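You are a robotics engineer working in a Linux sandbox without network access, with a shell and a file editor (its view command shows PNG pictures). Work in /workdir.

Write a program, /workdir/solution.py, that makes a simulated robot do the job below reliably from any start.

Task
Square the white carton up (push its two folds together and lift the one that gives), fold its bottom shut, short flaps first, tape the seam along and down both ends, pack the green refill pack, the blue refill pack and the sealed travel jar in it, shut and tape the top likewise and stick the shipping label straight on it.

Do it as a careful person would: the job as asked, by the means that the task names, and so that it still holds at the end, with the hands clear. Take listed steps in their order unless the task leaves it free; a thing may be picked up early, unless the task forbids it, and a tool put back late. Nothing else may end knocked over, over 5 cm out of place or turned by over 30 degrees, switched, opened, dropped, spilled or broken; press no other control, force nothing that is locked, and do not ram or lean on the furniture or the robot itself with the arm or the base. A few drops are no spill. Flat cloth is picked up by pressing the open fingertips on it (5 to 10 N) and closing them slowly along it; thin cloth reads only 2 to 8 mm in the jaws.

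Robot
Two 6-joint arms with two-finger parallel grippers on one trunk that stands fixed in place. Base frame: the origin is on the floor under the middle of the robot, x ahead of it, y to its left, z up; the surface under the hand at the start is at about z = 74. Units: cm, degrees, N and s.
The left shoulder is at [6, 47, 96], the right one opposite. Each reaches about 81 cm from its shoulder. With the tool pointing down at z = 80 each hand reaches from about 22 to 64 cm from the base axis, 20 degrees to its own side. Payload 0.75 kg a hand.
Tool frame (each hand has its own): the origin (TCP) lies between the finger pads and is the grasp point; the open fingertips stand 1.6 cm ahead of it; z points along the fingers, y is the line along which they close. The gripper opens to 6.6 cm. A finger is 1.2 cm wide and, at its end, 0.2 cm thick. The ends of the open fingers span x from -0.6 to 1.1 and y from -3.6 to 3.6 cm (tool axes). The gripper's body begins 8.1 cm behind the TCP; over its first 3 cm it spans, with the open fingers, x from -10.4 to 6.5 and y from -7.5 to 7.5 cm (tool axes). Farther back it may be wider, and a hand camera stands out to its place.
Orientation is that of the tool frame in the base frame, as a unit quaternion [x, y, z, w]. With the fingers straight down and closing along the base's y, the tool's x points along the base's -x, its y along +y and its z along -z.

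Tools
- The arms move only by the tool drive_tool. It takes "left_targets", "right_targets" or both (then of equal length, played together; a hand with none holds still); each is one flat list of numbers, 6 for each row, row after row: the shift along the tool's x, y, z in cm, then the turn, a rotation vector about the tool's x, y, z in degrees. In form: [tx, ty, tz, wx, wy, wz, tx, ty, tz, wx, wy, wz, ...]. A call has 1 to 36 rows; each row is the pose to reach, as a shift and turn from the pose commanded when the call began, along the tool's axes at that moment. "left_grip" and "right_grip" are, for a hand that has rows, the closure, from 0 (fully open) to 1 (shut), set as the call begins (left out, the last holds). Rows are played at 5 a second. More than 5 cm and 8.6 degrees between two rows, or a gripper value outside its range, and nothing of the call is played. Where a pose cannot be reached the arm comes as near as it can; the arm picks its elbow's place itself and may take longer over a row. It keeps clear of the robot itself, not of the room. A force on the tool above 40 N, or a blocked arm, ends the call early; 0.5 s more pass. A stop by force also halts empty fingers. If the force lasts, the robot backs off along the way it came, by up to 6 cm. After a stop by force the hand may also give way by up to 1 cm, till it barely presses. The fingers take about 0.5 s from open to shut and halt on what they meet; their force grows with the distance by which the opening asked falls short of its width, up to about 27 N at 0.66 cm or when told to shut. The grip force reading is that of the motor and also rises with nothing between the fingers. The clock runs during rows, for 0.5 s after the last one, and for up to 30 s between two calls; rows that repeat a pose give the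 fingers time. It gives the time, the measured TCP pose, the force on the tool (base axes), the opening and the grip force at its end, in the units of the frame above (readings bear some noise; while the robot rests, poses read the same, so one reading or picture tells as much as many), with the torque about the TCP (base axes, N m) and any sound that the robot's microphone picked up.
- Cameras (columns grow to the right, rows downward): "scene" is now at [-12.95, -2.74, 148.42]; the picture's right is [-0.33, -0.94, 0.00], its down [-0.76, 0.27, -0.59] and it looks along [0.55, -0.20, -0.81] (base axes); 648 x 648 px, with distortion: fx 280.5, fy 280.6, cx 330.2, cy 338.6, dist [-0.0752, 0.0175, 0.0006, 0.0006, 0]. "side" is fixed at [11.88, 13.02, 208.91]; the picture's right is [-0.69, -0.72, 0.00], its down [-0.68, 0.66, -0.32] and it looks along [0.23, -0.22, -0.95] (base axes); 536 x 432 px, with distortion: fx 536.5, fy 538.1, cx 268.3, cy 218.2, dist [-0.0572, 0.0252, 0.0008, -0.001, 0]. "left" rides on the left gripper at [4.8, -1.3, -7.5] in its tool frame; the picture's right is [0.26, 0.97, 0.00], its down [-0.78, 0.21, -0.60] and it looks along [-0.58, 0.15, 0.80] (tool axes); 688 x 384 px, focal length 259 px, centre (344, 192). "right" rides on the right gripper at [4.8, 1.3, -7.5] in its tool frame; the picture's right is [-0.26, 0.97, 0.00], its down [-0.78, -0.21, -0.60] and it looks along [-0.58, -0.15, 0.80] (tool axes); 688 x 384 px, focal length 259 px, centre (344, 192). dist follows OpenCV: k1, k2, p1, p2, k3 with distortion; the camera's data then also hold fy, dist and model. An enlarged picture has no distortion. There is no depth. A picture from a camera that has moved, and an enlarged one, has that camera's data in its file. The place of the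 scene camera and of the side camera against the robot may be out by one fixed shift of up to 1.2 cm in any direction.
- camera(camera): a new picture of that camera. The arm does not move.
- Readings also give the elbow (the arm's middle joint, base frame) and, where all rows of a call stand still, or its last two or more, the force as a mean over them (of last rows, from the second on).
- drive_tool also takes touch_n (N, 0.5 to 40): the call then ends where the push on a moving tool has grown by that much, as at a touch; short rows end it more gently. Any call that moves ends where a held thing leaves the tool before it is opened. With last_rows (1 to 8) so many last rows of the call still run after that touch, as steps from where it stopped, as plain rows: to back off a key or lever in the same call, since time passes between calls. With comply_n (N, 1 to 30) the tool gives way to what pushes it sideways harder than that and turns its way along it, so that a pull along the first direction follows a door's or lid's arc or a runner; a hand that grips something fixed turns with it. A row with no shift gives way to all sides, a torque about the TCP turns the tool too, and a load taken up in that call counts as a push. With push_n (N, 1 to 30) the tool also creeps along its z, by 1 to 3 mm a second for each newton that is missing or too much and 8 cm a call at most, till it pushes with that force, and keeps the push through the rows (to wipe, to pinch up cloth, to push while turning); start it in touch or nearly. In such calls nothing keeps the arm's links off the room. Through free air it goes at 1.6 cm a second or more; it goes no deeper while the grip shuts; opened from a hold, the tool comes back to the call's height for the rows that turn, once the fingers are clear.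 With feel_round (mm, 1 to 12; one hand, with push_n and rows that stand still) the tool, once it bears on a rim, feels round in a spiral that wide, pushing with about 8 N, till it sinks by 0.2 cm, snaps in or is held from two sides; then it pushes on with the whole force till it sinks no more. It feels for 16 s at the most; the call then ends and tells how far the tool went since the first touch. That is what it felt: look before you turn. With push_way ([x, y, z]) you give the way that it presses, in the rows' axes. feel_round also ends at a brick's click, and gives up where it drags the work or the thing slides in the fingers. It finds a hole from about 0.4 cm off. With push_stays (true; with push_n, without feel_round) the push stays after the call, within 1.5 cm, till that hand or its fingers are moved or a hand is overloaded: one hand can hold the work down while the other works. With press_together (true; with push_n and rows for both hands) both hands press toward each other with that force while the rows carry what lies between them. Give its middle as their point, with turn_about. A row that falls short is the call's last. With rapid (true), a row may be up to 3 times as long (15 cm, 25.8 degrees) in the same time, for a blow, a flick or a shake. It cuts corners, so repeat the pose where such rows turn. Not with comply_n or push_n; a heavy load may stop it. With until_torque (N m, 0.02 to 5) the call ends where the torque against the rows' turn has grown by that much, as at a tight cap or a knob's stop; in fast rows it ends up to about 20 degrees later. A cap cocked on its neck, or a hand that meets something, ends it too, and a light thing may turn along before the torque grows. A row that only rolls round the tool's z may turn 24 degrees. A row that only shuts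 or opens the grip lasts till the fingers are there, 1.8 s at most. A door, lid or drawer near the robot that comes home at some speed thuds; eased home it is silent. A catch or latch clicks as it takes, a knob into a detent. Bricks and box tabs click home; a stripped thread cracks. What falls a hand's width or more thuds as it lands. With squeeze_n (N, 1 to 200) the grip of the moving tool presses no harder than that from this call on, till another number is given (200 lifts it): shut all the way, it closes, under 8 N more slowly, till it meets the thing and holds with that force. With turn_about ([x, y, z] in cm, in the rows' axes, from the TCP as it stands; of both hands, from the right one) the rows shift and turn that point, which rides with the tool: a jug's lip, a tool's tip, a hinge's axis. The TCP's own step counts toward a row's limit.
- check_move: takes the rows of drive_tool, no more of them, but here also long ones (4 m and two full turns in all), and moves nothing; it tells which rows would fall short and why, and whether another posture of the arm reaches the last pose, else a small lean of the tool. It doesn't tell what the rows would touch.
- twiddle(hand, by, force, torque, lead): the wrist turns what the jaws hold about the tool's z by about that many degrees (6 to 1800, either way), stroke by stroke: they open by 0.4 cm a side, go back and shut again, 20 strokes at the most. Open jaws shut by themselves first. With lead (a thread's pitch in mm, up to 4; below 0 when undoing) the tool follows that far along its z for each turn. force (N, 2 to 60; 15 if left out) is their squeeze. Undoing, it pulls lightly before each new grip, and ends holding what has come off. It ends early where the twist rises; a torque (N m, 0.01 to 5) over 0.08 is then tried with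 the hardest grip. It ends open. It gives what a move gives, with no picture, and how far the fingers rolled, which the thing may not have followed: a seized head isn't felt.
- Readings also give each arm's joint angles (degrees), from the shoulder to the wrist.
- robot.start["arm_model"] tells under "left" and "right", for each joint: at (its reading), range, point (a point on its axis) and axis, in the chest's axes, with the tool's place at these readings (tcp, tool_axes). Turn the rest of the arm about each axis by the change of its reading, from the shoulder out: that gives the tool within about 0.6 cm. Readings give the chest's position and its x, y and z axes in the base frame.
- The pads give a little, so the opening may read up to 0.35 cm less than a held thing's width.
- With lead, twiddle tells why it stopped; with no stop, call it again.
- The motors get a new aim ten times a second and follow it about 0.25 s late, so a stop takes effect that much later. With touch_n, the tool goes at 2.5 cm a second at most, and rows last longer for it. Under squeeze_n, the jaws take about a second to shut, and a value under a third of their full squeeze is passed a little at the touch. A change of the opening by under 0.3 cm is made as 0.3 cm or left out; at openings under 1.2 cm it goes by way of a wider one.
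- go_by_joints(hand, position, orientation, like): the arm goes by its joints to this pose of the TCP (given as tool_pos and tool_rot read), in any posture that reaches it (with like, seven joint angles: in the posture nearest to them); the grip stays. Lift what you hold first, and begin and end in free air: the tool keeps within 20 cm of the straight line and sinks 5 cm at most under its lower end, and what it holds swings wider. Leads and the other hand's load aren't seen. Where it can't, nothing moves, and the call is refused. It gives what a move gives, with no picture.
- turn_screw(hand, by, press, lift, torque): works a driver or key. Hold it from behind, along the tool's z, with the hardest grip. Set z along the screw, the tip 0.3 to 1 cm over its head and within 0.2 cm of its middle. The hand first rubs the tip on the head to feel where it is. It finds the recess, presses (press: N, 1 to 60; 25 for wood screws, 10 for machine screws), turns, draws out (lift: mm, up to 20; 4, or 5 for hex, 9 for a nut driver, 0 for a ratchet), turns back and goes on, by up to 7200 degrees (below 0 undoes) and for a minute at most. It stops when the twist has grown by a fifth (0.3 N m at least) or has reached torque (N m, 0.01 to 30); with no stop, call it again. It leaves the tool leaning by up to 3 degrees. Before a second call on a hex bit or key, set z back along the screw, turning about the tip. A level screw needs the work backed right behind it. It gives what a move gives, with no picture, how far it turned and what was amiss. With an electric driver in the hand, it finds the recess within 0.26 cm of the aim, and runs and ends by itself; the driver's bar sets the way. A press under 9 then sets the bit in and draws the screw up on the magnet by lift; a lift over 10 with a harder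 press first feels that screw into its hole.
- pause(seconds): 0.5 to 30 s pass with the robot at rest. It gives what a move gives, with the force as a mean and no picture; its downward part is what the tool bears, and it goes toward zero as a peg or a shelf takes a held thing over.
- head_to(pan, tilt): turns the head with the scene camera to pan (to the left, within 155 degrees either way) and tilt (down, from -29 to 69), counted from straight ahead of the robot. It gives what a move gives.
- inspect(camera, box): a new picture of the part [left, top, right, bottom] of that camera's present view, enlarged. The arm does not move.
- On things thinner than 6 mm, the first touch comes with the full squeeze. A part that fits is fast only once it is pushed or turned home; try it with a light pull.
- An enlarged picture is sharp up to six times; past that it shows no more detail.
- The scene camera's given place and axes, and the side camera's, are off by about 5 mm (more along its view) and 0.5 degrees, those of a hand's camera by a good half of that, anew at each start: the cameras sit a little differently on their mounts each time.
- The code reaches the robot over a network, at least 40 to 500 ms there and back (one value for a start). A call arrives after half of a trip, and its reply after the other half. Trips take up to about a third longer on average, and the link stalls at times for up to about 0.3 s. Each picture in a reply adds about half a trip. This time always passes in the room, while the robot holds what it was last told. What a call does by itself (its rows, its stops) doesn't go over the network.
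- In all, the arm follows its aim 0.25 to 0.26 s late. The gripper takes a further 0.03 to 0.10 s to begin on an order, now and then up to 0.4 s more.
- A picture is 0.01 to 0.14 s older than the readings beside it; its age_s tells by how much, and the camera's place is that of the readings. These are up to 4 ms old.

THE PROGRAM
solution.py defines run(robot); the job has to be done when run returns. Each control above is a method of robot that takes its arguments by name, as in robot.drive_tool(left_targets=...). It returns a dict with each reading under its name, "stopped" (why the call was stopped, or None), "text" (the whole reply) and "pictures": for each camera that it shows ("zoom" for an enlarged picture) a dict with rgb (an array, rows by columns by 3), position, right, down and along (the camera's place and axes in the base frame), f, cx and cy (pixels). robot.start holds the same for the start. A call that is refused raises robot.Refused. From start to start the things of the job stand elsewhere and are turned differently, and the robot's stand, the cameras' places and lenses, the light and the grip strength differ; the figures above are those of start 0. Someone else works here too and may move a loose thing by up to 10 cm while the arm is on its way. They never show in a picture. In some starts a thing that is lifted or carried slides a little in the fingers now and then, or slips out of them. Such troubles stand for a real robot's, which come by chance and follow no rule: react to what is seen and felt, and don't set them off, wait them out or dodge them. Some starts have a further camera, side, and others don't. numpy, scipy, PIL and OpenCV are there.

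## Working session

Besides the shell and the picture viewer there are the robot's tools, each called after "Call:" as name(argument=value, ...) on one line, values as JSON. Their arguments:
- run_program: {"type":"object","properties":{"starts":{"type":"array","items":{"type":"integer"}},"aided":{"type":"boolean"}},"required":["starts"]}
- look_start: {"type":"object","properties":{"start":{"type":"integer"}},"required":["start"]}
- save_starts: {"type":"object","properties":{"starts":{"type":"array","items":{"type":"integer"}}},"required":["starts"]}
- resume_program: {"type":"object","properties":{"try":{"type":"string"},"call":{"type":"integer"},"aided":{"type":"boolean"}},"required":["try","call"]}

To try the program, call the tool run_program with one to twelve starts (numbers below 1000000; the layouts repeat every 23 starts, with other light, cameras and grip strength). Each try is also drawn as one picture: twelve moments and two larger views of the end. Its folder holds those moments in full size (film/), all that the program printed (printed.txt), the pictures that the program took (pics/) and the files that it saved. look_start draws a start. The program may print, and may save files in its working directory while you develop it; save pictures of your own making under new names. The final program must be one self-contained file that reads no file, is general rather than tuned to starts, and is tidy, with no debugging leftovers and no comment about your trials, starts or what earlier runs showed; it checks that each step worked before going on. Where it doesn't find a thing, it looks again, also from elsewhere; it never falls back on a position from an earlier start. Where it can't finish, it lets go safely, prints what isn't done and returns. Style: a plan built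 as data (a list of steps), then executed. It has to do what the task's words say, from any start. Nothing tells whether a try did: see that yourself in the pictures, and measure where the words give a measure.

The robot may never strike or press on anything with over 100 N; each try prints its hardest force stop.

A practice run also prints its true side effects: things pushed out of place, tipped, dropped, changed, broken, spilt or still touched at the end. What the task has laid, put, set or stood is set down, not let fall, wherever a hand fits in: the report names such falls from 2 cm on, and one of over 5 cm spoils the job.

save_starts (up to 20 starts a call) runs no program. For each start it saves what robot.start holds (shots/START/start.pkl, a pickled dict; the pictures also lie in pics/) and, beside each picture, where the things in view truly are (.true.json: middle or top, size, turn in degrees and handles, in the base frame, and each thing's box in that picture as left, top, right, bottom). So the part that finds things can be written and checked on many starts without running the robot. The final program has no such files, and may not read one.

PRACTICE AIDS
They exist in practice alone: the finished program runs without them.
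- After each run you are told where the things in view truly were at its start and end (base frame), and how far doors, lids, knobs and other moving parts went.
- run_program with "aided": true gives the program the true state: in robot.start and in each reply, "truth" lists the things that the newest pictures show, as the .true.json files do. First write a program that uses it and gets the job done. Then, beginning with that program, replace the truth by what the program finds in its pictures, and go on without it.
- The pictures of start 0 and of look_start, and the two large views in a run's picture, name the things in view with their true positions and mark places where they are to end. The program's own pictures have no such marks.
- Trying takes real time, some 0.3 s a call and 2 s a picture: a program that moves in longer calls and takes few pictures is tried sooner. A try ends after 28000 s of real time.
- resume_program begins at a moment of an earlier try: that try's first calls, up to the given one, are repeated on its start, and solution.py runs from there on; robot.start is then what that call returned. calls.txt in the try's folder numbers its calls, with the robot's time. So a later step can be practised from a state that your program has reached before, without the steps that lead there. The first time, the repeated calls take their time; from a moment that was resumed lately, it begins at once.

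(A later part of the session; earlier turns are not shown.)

```bash
cd /workdir; cat src/c_eye.py src/d_fit.py src/d_model.py
```

```text
# ---------------------------------------------------------------- the scene camera

FINGER_END = np.array([*product((-0.17, 0.85), (0, 0.15), [1.6]), *product((-1.25, 1.4), (0.28, 1.5), [-1.4])])


class View:
    """One enlarged picture, with the camera's place corrected by `fix`."""

    def __init__(self, picture, fix):
        self.picture = picture
        self.rgb = np.asarray(picture['rgb'], np.float32)
        self.grey = self.rgb.mean(2)
        self.focal = vec(picture['f'], picture.get('fy', picture['f']))
        self.centre = vec(picture['cx'], picture['cy'])
        self.mend(fix)

    def mend(self, fix):
        given = np.column_stack([self.picture[axis] for axis in ('right', 'down', 'along')])
        self.axes = screw(0 * Z, fix[3:])[:3, :3] @ given
        self.eye = self.picture['position'] + fix[:3]

    def pixel(self, points):
        local = (np.asarray(points) - self.eye) @ self.axes
        return local[..., :2] / local[..., 2:] * self.focal + self.centre

    def scale(self, point):
        """Pixels to the cm at this point."""
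        return self.focal[0] / ((point - self.eye) @ self.axes[:, 2])

    def ground(self, pixels, z):
        """Where these pixels lie on the level plane at height z."""
        flat = (np.asarray(pixels) - self.centre) / self.focal
        rays = np.concatenate([flat, np.ones_like(flat[..., :1])], -1) @ self.axes.T
        return self.eye + rays * (z - self.eye[2]) / rays[..., 2:]

    def at(self, pixels, image=None):
        """The picture's values at these pixels; NaN outside it."""
        image = self.rgb if image is None else image
        flat = np.asarray(pixels, np.float32).reshape(-1, 2)
        grid = np.resize(flat, (len(flat) // 512 + 1, 512, 2))
        values = cv2.remap(image, grid, None, cv2.INTER_LINEAR, borderValue=(np.nan,) * 4)
        return values.reshape(-1, *image.shape[2:])[:len(flat)].reshape(np.shape(pixels)[:-1] + image.shape[2:])

    def hidden(self, points, balls):
        """Whether balls stand between the camera and each point."""
        rays, middles = np.asarray(points) - self.eye, balls[:, :3] - self.eye
        along = unit(rays) @ middles.T
        aside = (middles ** 2).sum(1) - along ** 2
        return ((aside < balls[:, 3] ** 2) & (along < norm(rays)[..., None] + balls[:, 3])).any(-1)


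class Eye:
    def __init__(self, robot):
        self.robot = robot
        self.fix = np.zeros(6)
        robot.head_to(pan=-10, tilt=50)
        self.whole = View(robot.camera(camera='scene')['pictures']['scene'], self.fix)

    def look(self, point, half):
        """An enlarged picture that spans `half` to each side of the point."""
        size = vec(*self.whole.grey.shape[::-1])
        radius = np.clip(half * self.whole.scale(point), size.min() / 12, size.min() / 2)
        middle = np.clip(self.whole.pixel(point), radius, size - radius)
        box = [int(v) for v in (*(middle - radius), *(middle + radius))]
        return View(self.robot.inspect(camera='scene', box=box)['pictures']['zoom'], self.fix)

    def look_from(self, arm):
        """A picture from the camera on this hand."""
        picture = self.robot.camera(camera=arm.name)['pictures'][arm.name]
        error = arm.pose @ inverse(arm.read)
        return View(picture, np.r_[carry(error, picture['position']) - picture['position'], turn_of(error)])

    def mend(self, fix):
        self.fix = fix
        self.whole.mend(fix)


def finger_end(pose, gap, side):
    return carry(pose, (FINGER_END + gap / 2 * Y) * vec(1, side, 1))


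def find_finger(view, end, radius):
    """The pixel of a fingertip, by the dark wedge of the finger's end; None where it isn't clear."""
    wedge = view.pixel(end)
    tip, root, scale = wedge[:4].mean(0), wedge[4:].mean(0), view.scale(end[0])
    half = int(3.6 * scale)
    inside = np.zeros((2 * half + 1,) * 2, np.uint8)
    cv2.fillConvexPoly(inside, cv2.convexHull(np.int32((wedge - tip + half) * 16)), 1, shift=4)
    depth = cv2.distanceTransform(inside, cv2.DIST_L2, 5) - cv2.distanceTransform(1 - inside, cv2.DIST_L2, 5)
    grid = np.dstack(np.meshgrid(*[np.arange(-half, half + 1)] * 2))
    band = (np.abs(depth) < 0.3 * scale) & (grid @ (root - tip) < 0.7 * norm(root - tip) ** 2)
    dark, light = band & (depth > 0), band & (depth < 0)
    kernel = np.float32(light / light.sum() - dark / dark.sum())
    bright = np.percentile(view.grey, 85)
    match = cv2.filter2D(np.clip((view.grey / bright - 0.4) / 0.2, 0, 1), -1, kernel)
    rows, columns = np.indices(match.shape)
    match[np.hypot(columns - tip[0], rows - tip[1]) > radius * scale] = 0
    top = np.maximum(match - match.max() + 0.03, 0)
    if match.max() < 0.7:
        return None
    return vec((top * columns).sum(), (top * rows).sum()) / top.sum()


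class Calibration:
    """Finds the camera's true place and the joints' zero errors from sightings of the fingertips."""

    DOUBT = np.r_[[0.9] * 3, [0.4] * 3, np.tile([0.7, 0.35, 0.35, 2.5, 2, 3.5, 0.25, 0.25, 0.2], 2)]

    def __init__(self, driver, eye):
        self.driver, self.eye = driver, eye
        self.errors = np.zeros(24)
        self.sightings, self.touches = [], []

    @staticmethod
    def zero(errors, arm):
        return errors[6:15] if arm.side > 0 else errors[15:]

    def tips(self, errors, view, arm, reads, gap):
        view.mend(errors[:6])
        ends = [finger_end(np.eye(4), gap, side)[:4].mean(0) for side in (-1, 1)]
        return view.pixel(carry(arm.true(reads, self.zero(errors, arm)), ends))

    def misses(self, errors):
        return np.array([(self.tips(errors, view, arm, read, gap)[k] - pixel) / view.scale(spot(read))
                         for view, arm, read, gap, k, pixel in self.sightings])

    def solve(self):
        def residuals(errors):
            miss = self.misses(errors).ravel() / 0.07
            heights = [carry(arm.true(read, self.zero(errors, arm)), TIP)[2] - TABLE for arm, read in self.touches]
            return np.r_[miss / (1 + (miss / 2.5) ** 2) ** 0.25, np.array(heights) / 0.08, errors / self.DOUBT]
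        self.errors = least_squares(residuals, self.errors, diff_step=1e-4, x_scale=self.DOUBT).x
        self.eye.mend(self.errors[:6])
        for arm in self.driver.arms:
            arm.zero = self.zero(self.errors, arm)

    def poses(self, arm, backdrop, count):
        """Poses that show both fingertips before a light ground and tell the most."""
        rng, poses = np.random.default_rng(1), []
        light = cv2.erode(cv2.medianBlur(backdrop.grey, 5), np.ones((13, 13)))
        for _ in range(1500):
            tip = rng.uniform((22, -15, 86), (52, 35, 106)) if arm.side > 0 else rng.uniform((22, -55, 86), (52, 5, 108))
            pose = shift(tip) @ spin(Z, rng.uniform(-130, 40) * arm.side) @ spin(Y, rng.uniform(100, 200))
            poses.append(pose @ spin(Z, rng.uniform(0, 360)) @ shift(-TIP))
        poses = np.array(poses)
        poses = poses[(arm.ease(poses) > 2) & (self.driver.room(arm, poses, gap=OPEN) > 2.5)]
        good = []
        for pose, balls in zip(poses, arm.balls(poses, OPEN)):
            tips = carry(pose, [(0, -3.3, 0.8), (0, 3.3, 0.8)])
            sight = np.abs(unit(tips[0] - backdrop.eye) @ pose[:3, :3])
            good.append(sight[2] < 0.65 and sight[1] < 0.75
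                        and not backdrop.hidden(tips, balls[6:] + vec(0, 0, 0, 2)).any()
                        and (backdrop.at(backdrop.pixel(tips), light) > 0.55 * np.percentile(light, 85)).all())
        poses = poses[np.array(good)]
        base = self.tips(0 * self.DOUBT, backdrop, arm, poses, OPEN)
        slopes = np.stack([self.tips(0.1 * step, backdrop, arm, poses, OPEN) - base
                           for step in np.diag(self.DOUBT)], -1).reshape(len(poses), 4, -1)
        slopes = slopes / (0.1 * 0.07 * backdrop.scale(spot(poses))[:, None, None])
        known, chosen = np.eye(24), []
        for _ in range(count):
            gains = np.linalg.slogdet(np.eye(4) + slopes @ np.linalg.inv(known) @ slopes.transpose(0, 2, 1))[1]
            gains[chosen] = -1
            chosen.append(gains.argmax())
            known += slopes[chosen[-1]].T @ slopes[chosen[-1]]
        return sorted(poses[chosen], key=lambda pose: arm.joints(pose)[5])

    def sight(self, arm):
        view = self.eye.look(spot(arm.pose), 13)
        for k, side in enumerate((-1, 1)):
            pixel = find_finger(view, finger_end(arm.pose, arm.gap, side), 2.5)
            if pixel is not None:
                self.sightings.append((view, arm, arm.read, arm.gap, k, pixel))


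# ---------------------------------------------------------------- fitting models to a picture
# A model is an array of probes (x, y, z, tangent x, y, z, kind, weight). Each says what should show at
# its place: an edge along the tangent, or a colour.

EDGE, BUSY, GREEN, BLUE, YELLOW, TAN, DARK, LIGHT, MASKED = 0, *range(8, 16)
BLURS = (1.0, 0.35, 0.11)


def probes(points, kind, weight=1.0, tangents=0.0):
    rows = np.zeros(np.shape(points)[:-1] + (8,))
    rows[..., :3], rows[..., 3:6], rows[..., 6], rows[..., 7] = points, tangents, kind, weight
    return rows


def stroke(a, b, count, weight=1.0):
    a, b = np.asarray(a, float)[..., None, :], np.asarray(b, float)[..., None, :]
    return probes(a + (b - a) * ((np.arange(count) + 0.5) / count)[:, None], EDGE, weight, unit(b - a))


def outline(points, weight=1.0):
    points = np.asarray(points, float)
    return np.concatenate([stroke(a, b, 1 + int(norm(b - a) / 0.8), weight)
                           for a, b in zip(points, np.roll(points, -1, 0))])


def ring(x, y, z, radius, kind, weight=1.0, arc=(0, 360)):
    angles = np.linspace(*arc, 4 + int(radius * abs(arc[1] - arc[0]) / 50), endpoint=False)
    spokes = np.stack([cos(angles), sin(angles), 0 * angles], -1)
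    return probes(vec(x, y, z) + radius * spokes, kind, weight, np.cross(Z, spokes))


def patch(xs, ys, z, kind, weight=1.0):
    return probes(np.array(list(product(xs, ys, [z])), float), kind, weight)


def rectangle(x, y, z):
    return [(x, y, z), (-x, y, z), (-x, -y, z), (x, -y, z)]


def posed(poses, model):
    """The model's probes at each of these poses."""
    moved = carry(poses, model[..., :3])
    return np.concatenate([moved, model[..., 3:6] @ np.swapaxes(poses[..., :3, :3], -1, -2),
                           np.broadcast_to(model[..., 6:], moved.shape[:-1] + (2,))], -1)


def levels(params, z):
    """Level poses at height z from rows that begin with x, y and yaw."""
    poses = spin(Z, params[..., 2])
    poses[..., :2, 3], poses[..., 2, 3] = params[..., :2], z
    return poses


class Features:
    """Maps of a picture's edges and colours, without the arms, at three degrees of blur."""

    def __init__(self, view, point, balls, white):
        self.view, scale = view, view.scale(point)
        rgb = cv2.GaussianBlur(view.rgb, (0, 0), 1.0)
        hue, colour, value = cv2.split(cv2.cvtColor(np.float32(rgb / white), cv2.COLOR_RGB2HSV))
        arms = np.zeros(value.shape, np.uint8)
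        for ball in balls[(balls[:, :3] - view.eye) @ view.axes[:, 2] > balls[:, 3] + 1]:
            cv2.circle(arms, np.int32(view.pixel(ball[:3])).tolist(), int((ball[3] + 1.2) * view.scale(ball[:3])), 1, -1)
        arms = cv2.dilate(arms & (value < 0.55) & (colour < 0.35), np.ones((7, 7), np.uint8))

        def tinted(low, high, least):
            return (hue > low) & (hue < high) & (colour > least) & (value > 0.15)

        edges = self.edges(rgb) * (1 - arms)
        colours = np.float32([tinted(80, 165, 0.3), tinted(190, 240, 0.33), tinted(38, 62, 0.45), tinted(8, 38, 0.38),
                              value < 0.6, (value > 0.85) & (colour < 0.2)]) * (1 - arms)
        self.maps = []
        for blur in BLURS:
            sigma = max(blur * scale, 1.0)
            maps = [self.blurred(edge, sigma) * sigma * 2.5 for edge in (*edges, edges.max(0))]
            maps += [self.blurred(layer, sigma * 0.6) for layer in (*colours, np.float32(arms))]
            maps = np.uint8(np.clip(maps, 0, 1) * 255)
            maps[:, [0, -1]] = maps[:, :, [0, -1]] = 0
            maps[MASKED, [0, -1]] = maps[MASKED, :, [0, -1]] = 255
            self.maps.append(maps)

    @staticmethod
    def blurred(image, sigma):
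        if sigma < 3:
            return cv2.GaussianBlur(image, (0, 0), sigma)
        small = cv2.resize(image, None, fx=1 / 3, fy=1 / 3, interpolation=cv2.INTER_AREA)
        return cv2.resize(cv2.GaussianBlur(small, (0, 0), sigma / 3), image.shape[::-1])

    @staticmethod
    def edges(rgb):
        """Thin edges, sorted into eight directions."""
        mix = np.float32([[0.33, 0.34, 0.33], [0.25, 0, -0.25], [-0.15, 0.3, -0.15]])
        logs = np.log(rgb + 25) @ mix.T
        across, down = cv2.Sobel(logs, -1, 1, 0) / 8, cv2.Sobel(logs, -1, 0, 1) / 8
        strongest = np.hypot(across, down).argmax(2)[..., None]
        across, down = (np.take_along_axis(slope, strongest, 2)[..., 0] for slope in (across, down))
        strength = np.hypot(across, down) + 1e-9
        rows, columns = np.indices(strength.shape, np.float32)
        crest = np.all([strength >= cv2.remap(strength, columns + k * across / strength, rows + k * down / strength,
                                              cv2.INTER_LINEAR) for k in (-1, 1)], 0)
        weight = crest * np.clip((strength / np.median(strength) - 2) / 3, 0, 1)
        angle = atan(across, -down)
        return np.float32([weight * np.maximum(cos(2 * (angle - 22.5 * k)), 0) ** 3 for k in range(8)])

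    def values(self, model, blur=2, kind=None):
        pixels = self.view.pixel(model[..., :3])
        if kind is None:
            way = self.view.pixel(model[..., :3] + 0.2 * model[..., 3:6]) - pixels
            kind = np.where(model[..., 6] == EDGE, np.rint(atan(way[..., 1], way[..., 0]) / 22.5) % 8, model[..., 6])
        maps = self.maps[blur]
        pixels = np.clip(np.rint(pixels), 0, vec(*maps.shape[:0:-1]) - 1).astype(int)
        return maps[np.asarray(kind, int), pixels[..., 1], pixels[..., 0]] / 255

    def score(self, model, blur):
        return (self.values(model, blur) * model[..., 7]).sum(-1)

    def quality(self, model):
        """The share of the model that the picture bears out, of all that the arms leave in view."""
        weight = np.maximum(model[:, 7], 0)
        return self.score(model, 2) / max(weight @ (1 - self.values(model, 2, MASKED)), 0.4 * weight.sum())

    def fit(self, model, start, spread, steps):
        """The parameters, within start +- spread, at which model(parameters) fits best.

        `steps` are the changes that move the model by about 1 cm; the first three are searched together.
        """
        rng = np.random.default_rng(0)
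        start, spread, steps = (np.asarray(v, float) for v in (start, spread, steps))

        def ranked(cloud, blur):
            cloud = np.clip(cloud, start - spread, start + spread)
            scores = np.concatenate([self.score(model(part), blur) for part in np.array_split(cloud, 1 + len(cloud) // 800)])
            return cloud[np.argsort(-scores)]

        def refined(best, stages):
            for blur, width in stages:
                if width > 0.3:
                    for k in range(3, len(start)):
                        scan = np.linspace(-1, 1, 3 + int(8 * spread[k] / steps[k])) * spread[k] + start[k] - best[k]
                        best = ranked(best + np.outer(scan, np.eye(len(start))[k]), blur)[0]
                jumps = rng.normal(size=(120, len(start))) * (rng.random((120, len(start))) < max(0.5, 2.5 / len(start)))
                best = ranked(best + jumps * steps * width * (np.arange(120) > 0)[:, None], blur)[0]
            return best

        count = int(np.clip(np.prod(1 + 1.5 * spread[:3] / steps[:3]), 100, 30000))
        cloud = start + spread * rng.uniform(-1, 1, (count, len(start))) * (np.arange(len(start)) < 3)
        cloud, seeds = ranked(cloud, 0), [start]
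        while len(seeds) < 7 and len(cloud):
            seeds.append(cloud[0])
            cloud = cloud[norm((cloud - cloud[0]) / steps) > 2.5]
        rough = [refined(seed, ((0, 0.6), (1, 0.5), (1, 0.25), (2, 0.15))) for seed in seeds]
        return refined(ranked(np.array(rough), 2)[0], ((1, 0.31), (2, 0.15), (2, 0.08), (2, 0.05)))


# ---------------------------------------------------------------- the things

END, SIDE = 11.175, 7.675          # from the carton's middle to the middle of its end and side walls
WALL, FLAP, CARD = 6.05, 7.6, 0.35  # half the walls' height, the flaps' length, the card's thickness
ON_FLAPS, ON_BOTTOM = TABLE + 2 * WALL + FLAP, TABLE + 2 * WALL + CARD / 2
GOODS = {'green pack': vec(5.75, 2.6, 2), 'blue pack': vec(5.75, 2.6, 2), 'jar': vec(2.8, 2.8, 5.1)}
FEEDER, LABEL = vec(6, 6, 3.7), vec(5.7, 3.8, 0)

# The gun's axes: x runs from the handle to the nose, y toward the roll; the origin is in the roller.
GUN_GRIP, GUN_HEIGHT = vec(-22.7, 3.8, 0), 2.9
GUN_BALLS = np.array([(x, 3.8, 0, 2) for x in (-28.5, -25, -21.5, -18)] + [(0, 0, z, 1.4) for z in (-1.6, 1.6)]
                     + [(-10.55 + 2.8 * cos(a), 6.2 + 2.8 * sin(a), 0, 3.1) for a in range(0, 360, 60)] + [(-4, 2, 0, 3)])


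def tube_balls(shears):
    """Balls along the rims of the lying carton, from the middle of the wall that it lies on."""
    return np.array([(x + up * 2 * SIDE * cos(shear), y, 0.5 + up * 2 * SIDE * sin(shear), 0.3)
                     for shear, x, y, up in product(shears, np.linspace(-END, END, 5), (-13.6, -7, 0, 7, 13.6),
                                                    (0, 0.33, 0.67, 1))])


def box_balls(half, middle=(0, 0, 0)):
    """Small balls all over a box."""
    grid = product(*[np.linspace(-h, h, 2 + int(h / 2.5)) for h in half])
    return np.array([(*(np.array(point) + middle), 0.3) for point in grid])


def placed(pose, balls):
    points = carry(pose, balls[:, :3])
    return np.concatenate([points, np.broadcast_to(balls[:, 3:], points.shape[:-1] + (1,))], -1)


def pack_model(colour):
    return np.concatenate([outline(rectangle(*GOODS['green pack'])),
                           patch((-5.4, -4, -2.3), (-2.2, -1.2, 1.2, 2.2), 2, colour, 2),
                           patch((-1.4, 0.5, 3, 5.4), (-2.3, 0, 2.3), 2, LIGHT)])


GOODS_MODELS = {
    'green pack': pack_model(GREEN), 'blue pack': pack_model(BLUE),
    'jar': np.concatenate([ring(0, 0, 5.1, 0.4, YELLOW, 2), ring(0, 0, 5.1, 1.05, YELLOW, 2), ring(0, 0, 5.1, 1.3, EDGE),
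                           ring(0, 0, 5.1, 1.8, TAN), ring(0, 0, 5.1, 2.85, EDGE, 0.5)])}
LABEL_MODEL = np.concatenate([outline(rectangle(*LABEL)), patch(np.linspace(-5.3, 5.3, 8), (-3.5, 3.5), 0, LIGHT, 1.5),
                              patch(np.linspace(-3, 6.4, 8), (-4.5, 4.5), 0, DARK, 1.5),
                              patch([6.4], (-3, -1, 1, 3), 0, DARK, 1.5)])
LYING_GUN_MODEL = np.concatenate([
    ring(-10.55, 6.2, 2.5, 5.4, EDGE), ring(-10.55, 6.2, 2.5, 3.7, EDGE), ring(-10.55, 6.2, 2.5, 4.6, TAN),
    ring(-10.55, 6.2, 2.5, 2.6, BLUE), ring(0, 0, 2.7, 1.2, EDGE, 2), ring(0, 0, 2.7, 0.7, DARK, 2),
    patch(np.linspace(-29, -17.5, 10), (3.2, 4.4), 1.5, BLUE, 1.5),
    patch(np.linspace(-29, -19, 8), (1.8, 7.2), 1.5, BLUE, -1)])
HELD_GUN_MODEL = np.concatenate([
    outline([(x, y, -3.1) for x, y in ((-17.55, 2.25), (-17.55, 7.75), (-7.2, 7.9), (0.7, 1), (0.1, -0.2), (-4.35, 1))]),
    ring(-10.25, 6.35, -2.55, 5.45, EDGE, 1.5, (22, 160)), ring(-10.25, 6.35, -2.55, 3.7, EDGE, 1, (30, 152)),
    ring(-10.25, 6.35, 2.5, 5.45, EDGE, 1, (100, 170)), ring(-10.25, 6.35, 0, 5.45, TAN, 1, (110, 170)),
    ring(-10.25, 6.35, -2.55, 4.6, TAN, 0.7, (30, 152)), patch((-21, -20, -19), (3.4, 4.2), -1.5, BLUE)])


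def carton_panels(shear, upper, lower):
    """The corner and the two sides of each wall and flap, about the carton's middle.

    `upper` and `lower` are the angles of the left, right, near and far flap at each end.
    """
    along = 11 * X + np.zeros(np.shape(shear) + (3,))
    across = 7.5 * np.stack([cos(shear), sin(shear), 0 * shear], -1)
    panels = []
    for k, (middle, half) in enumerate(((-along, across), (along, -across), (-across, -along), (across, along))):
        out = np.cross(Z, unit(half))
        middle, reach = middle + out * CARD / 2, WALL - 0.4 * (k < 2)
        panels.append((middle - half - reach * Z, 2 * half, 2 * reach * Z + 0 * half))
        half = half - 0.3 * unit(half)
        for up, angles in ((Z, upper), (-Z, lower)):
            angle = np.asarray(angles)[..., k, None]
            panels.append((middle - half + reach * up, 2 * half, FLAP * (up * cos(angle) - out * sin(angle))))
    return np.moveaxis(np.array(panels), (0, 1), (-3, -2))


def carton_layout():
    """The carton's probes: on which panel each lies, where, along which of its sides, its kind and weight."""
    rows = []
    for panel in range(12):
        count, wall = (7 if panel < 6 else 10), panel % 3 == 0
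        for s in (np.arange(count) + 0.5) / count:
            rows += [] if wall else [(panel, s, 0, 1, EDGE, 0.6), (panel, s, 1, 1, EDGE, 1.2)]
        for t in (np.arange(7 if wall else 4) + 0.5) / (7 if wall else 4):
            rows += [(panel, s, t, 2, EDGE, 1) for s in ((0,) if wall else (0, 1))]
        rows += [(panel, s, t, 1, BUSY, -0.7) for s in (0.2, 0.4, 0.6, 0.8) for t in (0.33, 0.67)]
    return np.array(rows)


CARTON_LAYOUT = carton_layout()


def carton_model(panels, layout=CARTON_LAYOUT):
    own = panels[..., layout[:, 0].astype(int), :, :]
    points = own[..., 0, :] + layout[:, 1:2] * own[..., 1, :] + layout[:, 2:3] * own[..., 2, :]
    return probes(points, layout[:, 4], layout[:, 5], unit(np.where(layout[:, 3:4] == 1, own[..., 1, :], own[..., 2, :])))


def in_view(points, eye, panels):
    """Whether no panel stands between the eye and each point."""
    rays = unit(eye - points)[:, None, :, None] + np.zeros((len(panels), 1, 1))
    sides = np.broadcast_to(np.swapaxes(panels[:, 1:], 1, 2), rays.shape[:-1] + (2,))
    offsets = (points[:, None] - panels[:, 0])[..., None]
    s, t, distance = np.moveaxis(np.linalg.solve(np.concatenate([sides, -rays], -1), offsets)[..., 0], -1, 0)
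    return ~((np.abs(s - 0.5) < 0.52) & (np.abs(t - 0.5) < 0.52) & (distance > 0.45)).any(1)
```

```bash
cd /workdir; cat src/e_sight.py src/e_ways.py
```

```text
# ---------------------------------------------------------------- seeing the things

class Sight:
    """Knows where the things are. Each see_ method looks anew and tells whether the thing has moved."""

    def __init__(self, robot):
        self.driver, self.eye = Driver(robot), Eye(robot)
        self.calibration = Calibration(self.driver, self.eye)
        self.goods, self.shear, self.flaps = {}, 2, np.zeros(4)

    def features(self, point, half=None, hand=None, masked=True):
        """Of the scene camera's picture about a point, or of the picture from a hand."""
        balls = np.concatenate([arm.balls(arm.pose, loaded=False) for arm in self.driver.arms])[:None if masked else 0]
        if hand is None:
            return Features(self.eye.look(point, half), point, balls, self.white)
        view = self.eye.look_from(hand)
        grey = (view.grey > 0.45 * np.percentile(view.grey, 95)) & (np.ptp(view.rgb, axis=2) < 0.25 * view.grey)
        return Features(view, point, balls, np.percentile(view.rgb[grey], 35, axis=0))

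    @staticmethod
    def locate(features, model, pose, spread):
        """Fit a rigid model that lies level, near this pose."""
        z, size = pose[2, 3], norm(model[:, :2]).mean()
        found = features.fit(lambda params: posed(levels(params, z), model),
                             (*spot(pose)[:2], heading(pose)), spread, (1, 1, 50 / size))
        return levels(found, z), features.quality(posed(levels(found, z), model))

    def find(self, name, model, pose, spreads, least):
        """Look for a thing ever more widely about this pose, and then closely where it seems to be."""
        size = norm(model[:, :2]).max()
        for spread in spreads:
            found, quality = self.locate(self.features(spot(pose), max(spread[:2]) + size), model, pose, spread)
            if max(spread[:2]) > 15:
                found, quality = self.locate(self.features(spot(found), 4 + size), model, found, (3, 3, min(15, spread[2])))
            if quality > least:
                return found
        raise Trouble(f'the {name} is not to be seen')

    def see_table(self):
        """The table's colour, which stands for white, and its front edge."""
        view = self.eye.look(vec(40, -10, TABLE), 50)
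        xs = np.arange(16, 38, 0.2)
        grid = np.dstack(np.broadcast_arrays(xs, np.arange(-60, 38.0)[:, None], TABLE))
        rgb = view.at(view.pixel(grid))
        self.white = np.nanmedian(rgb[:, xs > 32], (0, 1))
        profile = np.nanmedian(rgb.mean(2), axis=0)
        self.edge = xs[2 + np.argmax(profile[4:] - profile[:-4])]

    def see_all(self):
        self.see_table()
        blocks, middle = self.driver.blocks, self.edge + 18
        for name, half in GOODS.items():
            self.goods.setdefault(name, level(middle, 10, TABLE + half[2], 0))
            self.see_item(name, (24, 32))
        self.set_label(self.find('label', LABEL_MODEL, level(middle + 10, 8, TABLE + 7.5, 0), [(20, 22, 45)], 0.6))
        self.gun = level(middle + 15, -62, TABLE + GUN_HEIGHT, 0)
        self.see_gun((24, 24, 45))
        self.flat = level(middle, -18, TABLE, -80)
        self.see_lying((18, 18, 32))
        far = carry(self.flat, [(-END, 14, 0), (26, 14, 0)])
        front = max(min(far[:, 0].max() + 1, 62), self.edge + 38)
        blocks['leaflet'] = [(shift(front + 15, far[:, 1].mean(), 87), vec(15, 26, 14))]
        blocks.pop('unseen', None)

    def set_label(self, label):
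        self.label = label
        self.driver.blocks.update(feeder=[(label @ shift(2.6, 0, -3.8), FEEDER)], label=[(label, LABEL - 0.7)])

    def set_item(self, name, pose):
        self.goods[name] = pose
        self.driver.blocks[name] = [(pose, GOODS[name])]

    def see_item(self, name, reach=(12, 12)):
        old, turn = self.goods[name], 0 if name == 'jar' else 180
        new = self.find(name, GOODS_MODELS[name], old, [(*reach, turn), (35, 40, turn)], 0.55)
        self.set_item(name, new @ spin(Z, 180 * round(wrap(heading(old) - heading(new)) / 180)))
        return strides(old, self.goods[name], 0.5, 6) > 1

    def see_item_from(self, arm, name):
        """Tells whether the item lies under the hand."""
        old = self.goods[name]
        new, self.quality = self.locate(self.features(spot(old), hand=arm), GOODS_MODELS[name], old,
                                        (2, 2, 0 if name == 'jar' else 15))
        if self.quality > 0.42:
            self.set_item(name, new)
        return self.quality > 0.42

    def see_packed(self, name, place):
        """Where one of the goods is in the carton, in its axes, as the left hand sees it; None if it isn't there."""
        old = self.top @ place
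        new, self.quality = self.locate(self.features(spot(old), hand=self.driver.left), GOODS_MODELS[name], old,
                                        (3, 3, 0 if name == 'jar' else 25))
        return inverse(self.top) @ new if self.quality > 0.42 else None

    def set_gun(self, gun):
        self.gun = gun
        self.driver.blocks['gun'] = [(gun @ shift(-8, 5, 0), vec(9.6, 6.7, GUN_HEIGHT)),
                                     (gun @ shift(-23.5, 3.8, 0), vec(6, 1.8, 1.8))]

    def see_gun(self, spread=(12, 12, 40)):
        self.set_gun(self.find('tape gun', LYING_GUN_MODEL, self.gun, [spread, (30, 30, 60)], 0.5))

    def see_gun_from(self, arm):
        """Tells whether the gun lies under the hand."""
        new, self.quality = self.locate(self.features(carry(self.gun, (-14, 5, 0)), hand=arm), LYING_GUN_MODEL,
                                        self.gun, (2.5, 2.5, 6))
        if self.quality > 0.42:
            self.set_gun(new)
        return self.quality > 0.42

    def set_hold(self, hold):
        self.hold = hold
        self.driver.right.load = placed(hold, GUN_BALLS)

    def see_held_gun(self, slip):
        """Finds how the gun sits in the right hand; `slip` is how far it may have slid there.

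        Its distance from the camera is that at which its handle lies between the jaws.
        """
        arm = self.driver.right
        gun, grip = arm.pose @ self.hold, spot(inverse(self.hold)) * (X + Z) + GUN_GRIP * Y
        middle = carry(gun, (-10, 5, -2.5))
        features = self.features(middle, 16, masked=False)
        sight = frame(middle, middle - features.view.eye, gun[:3, 0])
        ray = sight[:3, 2] @ gun[:3, :3]
        trust = ray / vec(slip, 0.4, slip) ** 2

        def moved(params):
            poses = sight @ screw(params[..., :3] * (X + Y), params[..., [3, 4, 2]]) @ inverse(sight) @ gun
            depth = (spot(inverse(poses) @ arm.pose) - grip) @ trust / (ray @ trust)
            poses[..., :3, 3] += depth[..., None] * sight[:3, 2]
            return poses

        found = np.zeros(5)
        for spread in (4.5, 4.5, 15, 12, 7), (0.5, 0.5, 2, 4, 4):
            found = features.fit(lambda params: posed(moved(params), HELD_GUN_MODEL), found, spread, (1, 1, 8, 12, 15))
        self.quality = features.quality(posed(moved(found), HELD_GUN_MODEL))
        if self.quality < 0.4:
            raise Trouble('the tape gun is not to be seen in the hand')
        self.set_hold(inverse(arm.pose) @ moved(found))

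    def fit_carton(self, features, shape, start, spread, steps):
        """Fit the carton; shape(parameters) gives its pose and its panels."""
        for _ in range(2):
            pose, panels = shape(np.asarray(start, float))
            shown = in_view(carton_model(panels)[:, :3], carry(inverse(pose), features.view.eye), panels)

            def model(params, layout=CARTON_LAYOUT[shown]):
                poses, panels = shape(params)
                return posed(poses, carton_model(panels, layout))

            start = features.fit(model, start, spread, steps)
            spread = np.minimum(spread, np.asarray(steps) * 1.5)
        return start, features.quality(model(start))

    def set_lying(self, flat, shear):
        self.flat, self.shear = flat, shear
        lean, height = SIDE * cos(shear), SIDE * sin(shear) + CARD / 2
        self.driver.blocks['carton'] = [(flat @ shift(lean, 0, height), vec(END + abs(lean) + 0.2, WALL + FLAP, height))]

    @staticmethod
    def lying_shape(params):
        shear = params[..., 3]
        middle = spin(X, 90 + 0 * shear)
        middle[..., 0, 3], middle[..., 2, 3] = 7.5 * cos(shear), CARD + 7.5 * sin(shear)
        return levels(params, TABLE) @ middle, carton_panels(shear, np.zeros(4), np.zeros(4))

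    def see_lying(self, spread=(11, 11, 25), give=0):
        """`give` is by how much the walls' angle may have changed."""
        old = self.flat
        features = self.features(carry(old, (7.5 * cos(self.shear), 0, 7.5 * sin(self.shear))), 18 + max(spread[:2]))
        found, self.quality = self.fit_carton(features, self.lying_shape, (*spot(old)[:2], heading(old), self.shear),
                                              (*spread, give), (1, 1, 4, 4))
        if self.quality < 0.25:
            raise Trouble('the carton is not to be seen')
        self.set_lying(levels(found, TABLE), found[3])
        return strides(old, self.flat, 1, 4) > 1

    @property
    def spread(self):
        return self.flaps[3] < -15

    def set_standing(self, top):
        self.top = top
        height = FLAP * max(cos(self.flaps).max(), 0.05)
        self.driver.blocks['carton'] = [(top @ shift(0, 0, height - 14), vec(END + 0.5, SIDE + 0.5, 14))]
        if self.spread:
            self.driver.blocks['carton'].append((top @ shift(0, SIDE, 0) @ spin(X, -45) @ shift(0, 0, FLAP / 2), vec(END, 1, FLAP / 2)))

    def standing_shape(self, params):
        lower = np.full(4, 0 if self.top[2, 3] > ON_BOTTOM + 1 else 90)
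        return levels(params, self.top[2, 3] - WALL), carton_panels(params[..., 3], params[..., 4:], lower)

    def see_standing(self, spread=(11, 11, 25), give=(30, 30, 30, 30)):
        """`give` is by how much the angles of the left, right, near and far flap may have changed."""
        old = self.top
        features = self.features(carry(old, -3 * Z), 19 + max(spread[:2]))
        found, self.quality = self.fit_carton(
            features, self.standing_shape, (*spot(old)[:2], heading(old), self.shear, *self.flaps),
            (*spread, 12 * (self.shear != 90), *give), (1, 1, 4, 6, 8, 8, 8, 8))
        if self.quality < 0.25:
            raise Trouble('the carton is not to be seen')
        self.shear, self.flaps = found[3], found[4:]
        self.set_standing(levels(found, old[2, 3]))
        return strides(old, self.top, 1, 4) > 1
# ---------------------------------------------------------------- the ways of the hands
# A way is a list of key poses in the frame of the thing worked on; most come as several ways to choose from.


def holds(name, offsets=(0, 3.5, -3.5), tilts=(0, 20, -20, 40, -40)):
    """Ways to hold one of the goods, in its own axes."""
    depth = GOODS[name][2] - 2.2
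    turns, offsets = (range(0, 360, 30), [0]) if name == 'jar' else ((0, 180), offsets)
    return np.array([spin(Z, turn) @ shift(x, 0, depth + 1) @ spin(Y, -tilt) @ tool((0, 0, -1), -Z, Y)
                     for x, tilt, turn in product(offsets, tilts, turns)])


DRAG = tool((8, 0, 1.3), -Z, X)
STOP = either([tool((x, 0, z), (sin(50), 0, -cos(50)), X) for x, z in ((-12.8, 0.15), (-17, 3))], (0, 20, -20))
LIP = shift(0, -11.3, 2 * SIDE + CARD / 2) @ spin(Z, 25) @ spin(X, -15) @ frame(0 * Z, Y, Z)


def at_fold(x, z, tilt=30):
    """The leading corner of the shut fingertips at this place."""
    return tool((x + 0.6 * cos(tilt), 0, z - 0.6 * sin(tilt)), (-sin(tilt), 0, -cos(tilt)), -Y)


def astride_fold(shear, above=0.0):
    """One fingertip of the open hand on the upper wall, the other behind the right one."""
    x, z = 11 + 15 * cos(shear), 2 * CARD + 15 * sin(shear)
    behind = np.interp(shear, (62, 90, 120, 145), (-1.2, 0.35, 1.9, 3.2))
    return tool((x + behind - 3.0, 0, z - 1.4 + above), (-sin(25), 0, -cos(25)), X)


def short_flap(end, flare=0.0):
    """Ways for the open hand to fold the short flap of one end (-1 left, 1 right) down, and to pinch it."""
    def way(lean):
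        tips = [(12.6 + flare, 11), (12.4 + flare, 6.5), (10.6, 4.6), (9, 3), (7.6, 1), (7.2, -0.8), (7.4, -2.7)]
        gaps = [OPEN] * len(tips) + [0.8]
        across = vec(end * cos(lean), 0, -sin(lean))
        return [tool(vec(end * x, 0, z) + across * gap / 2, (-end * sin(lean), 0, -cos(lean)), X)
                for (x, z), gap in zip(tips + [(END - 0.5, -2.7)], gaps)]

    leans = (0, 8, 16, 22) if end < 0 else (0,)
    return np.concatenate([either(way(lean)) @ shift(-1.2, 0, 0) for lean in leans])


def astride(tip, out, lean=22):
    """The open hand with one fingertip at this place, the other farther `out` and lower: behind a wall."""
    return tool(vec(*tip) + (out * cos(lean) - Z * sin(lean)) * OPEN / 2, -out * sin(lean) - Z * cos(lean), out)


def far_flap(spread):
    """The way that folds the far flap, from upright or from spread outward."""
    keys = [(15.2, 2.6, 12), (13.8, 2.8, 12), (12, 4.7, 10)] if spread else [(11.3, 6.8, 3)]
    keys += [(9.4, 5.9, 7), (6.5, 5.8, 12), (4.3, 4.8, 17), (2.6, 2.8, 22), (1.6, 0.5, 22)]
    return np.array([[astride((7, y, z), Y, lean) for y, z, lean in keys]])


LEFT_STOP = either([astride((x, 0, z), -X) for x, z in ((-7.5, 6), (-7, 1.2), (-5.3, 1.2), (-5.3, 0.3))])
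NEAR_FLAP = np.array([[slanted((3, y, z), 35, 35) for y, z in ((-11.5, 7.3), (-9, 6.7), (-4, 6), (-1.8, 4.8), (-1.3, 2), (-2, -0.8))]])
NEAR_STOP = np.array([slanted((6, -y, 2.4), 35, 35) for y in (8.6, 7, 6, 7, 8)])
SEAM = np.array([[slanted((3.5, y, z), 26, 29) for y, z in ((-1, 8), (0, 5.2), (1.2, 2.8), (1.5, 1.2), (1.5, 0.5))]])


def end_press(end, way):
    """Ways for a level hand to come up to an end wall, press on it, roll the carton over one way, and let go."""
    keys = [(3, 0, 0), (-1.3, 0, 0), (-1.3, 5, 0), (-1.3, 6, 60), (-1.3, 6, 120), (-1.3, 5, 180), (-1.3, -1.6, 180), (3, -0.7, 180)]
    way = [shift(end * (END + out), 0, z - WALL - 3) @ spin(X, way * roll) @ tool(0 * Z, -end * X, Z) for out, z, roll in keys]
    return np.array([rolled(way, roll + slant) for slant in (0, 20, -20, 35, -35) for roll in (0, 180)])


NEAR_PINCH = np.array([[tool((-1, -SIDE, z), (sin(20), 0, -cos(20)), -Y) for z in (11, 1.5)]])
FLARE = np.array([[tool((1, y, z), (-sin(35), 0, -cos(35)), Y) for y, z in
                   [(5, 11), (5.5, 5.5)] + [(SIDE + 5.7 * sin(a), 5.7 * cos(a) - a / 70) for a in (10, 30, 50, 66, 82)]]])
PEEK = tool((-3, 0, 11), (sin(20), -sin(12), -1), -X)


def packed(name, end, above=0.0):
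    """Where one of the goods is let go: a pack leans, so that the hand's rail stays inside the carton."""
    _, width, height = GOODS[name]
    if not end:
        return level(0, 2.2, height - 11.95 + above, 90)
    return shift(6.6 * end, 0.9, width * sin(27) + height * cos(27) - 11.55 + above) @ spin(Y, -27 * end) @ spin(Z, 90)


def packing_holds(name):
    return holds(name, [1.7], [17])


PITCH = 25
TAPING = [(-15, -3, 15), (-9, -6.5, 9), (-9, 0, 18), (0, 1.4, 27), (11, 1.4, 30), (12.6, 0, 68), (12.6, -6, 68), (13.5, -6, 30)]


def gun_at(x, z, lean):
    """The gun with its roller at this place over the seam, its handle leaning to the right."""
    return frame((x, 0, z), Y, (-cos(lean), 0, sin(lean)))


def gun_hold(pitch):
    """The hand on the gun's handle, in the gun's axes; at pitch 0 the fingers point to the nose."""
    return frame(GUN_GRIP, (cos(pitch), 0, sin(pitch)), Y)
```

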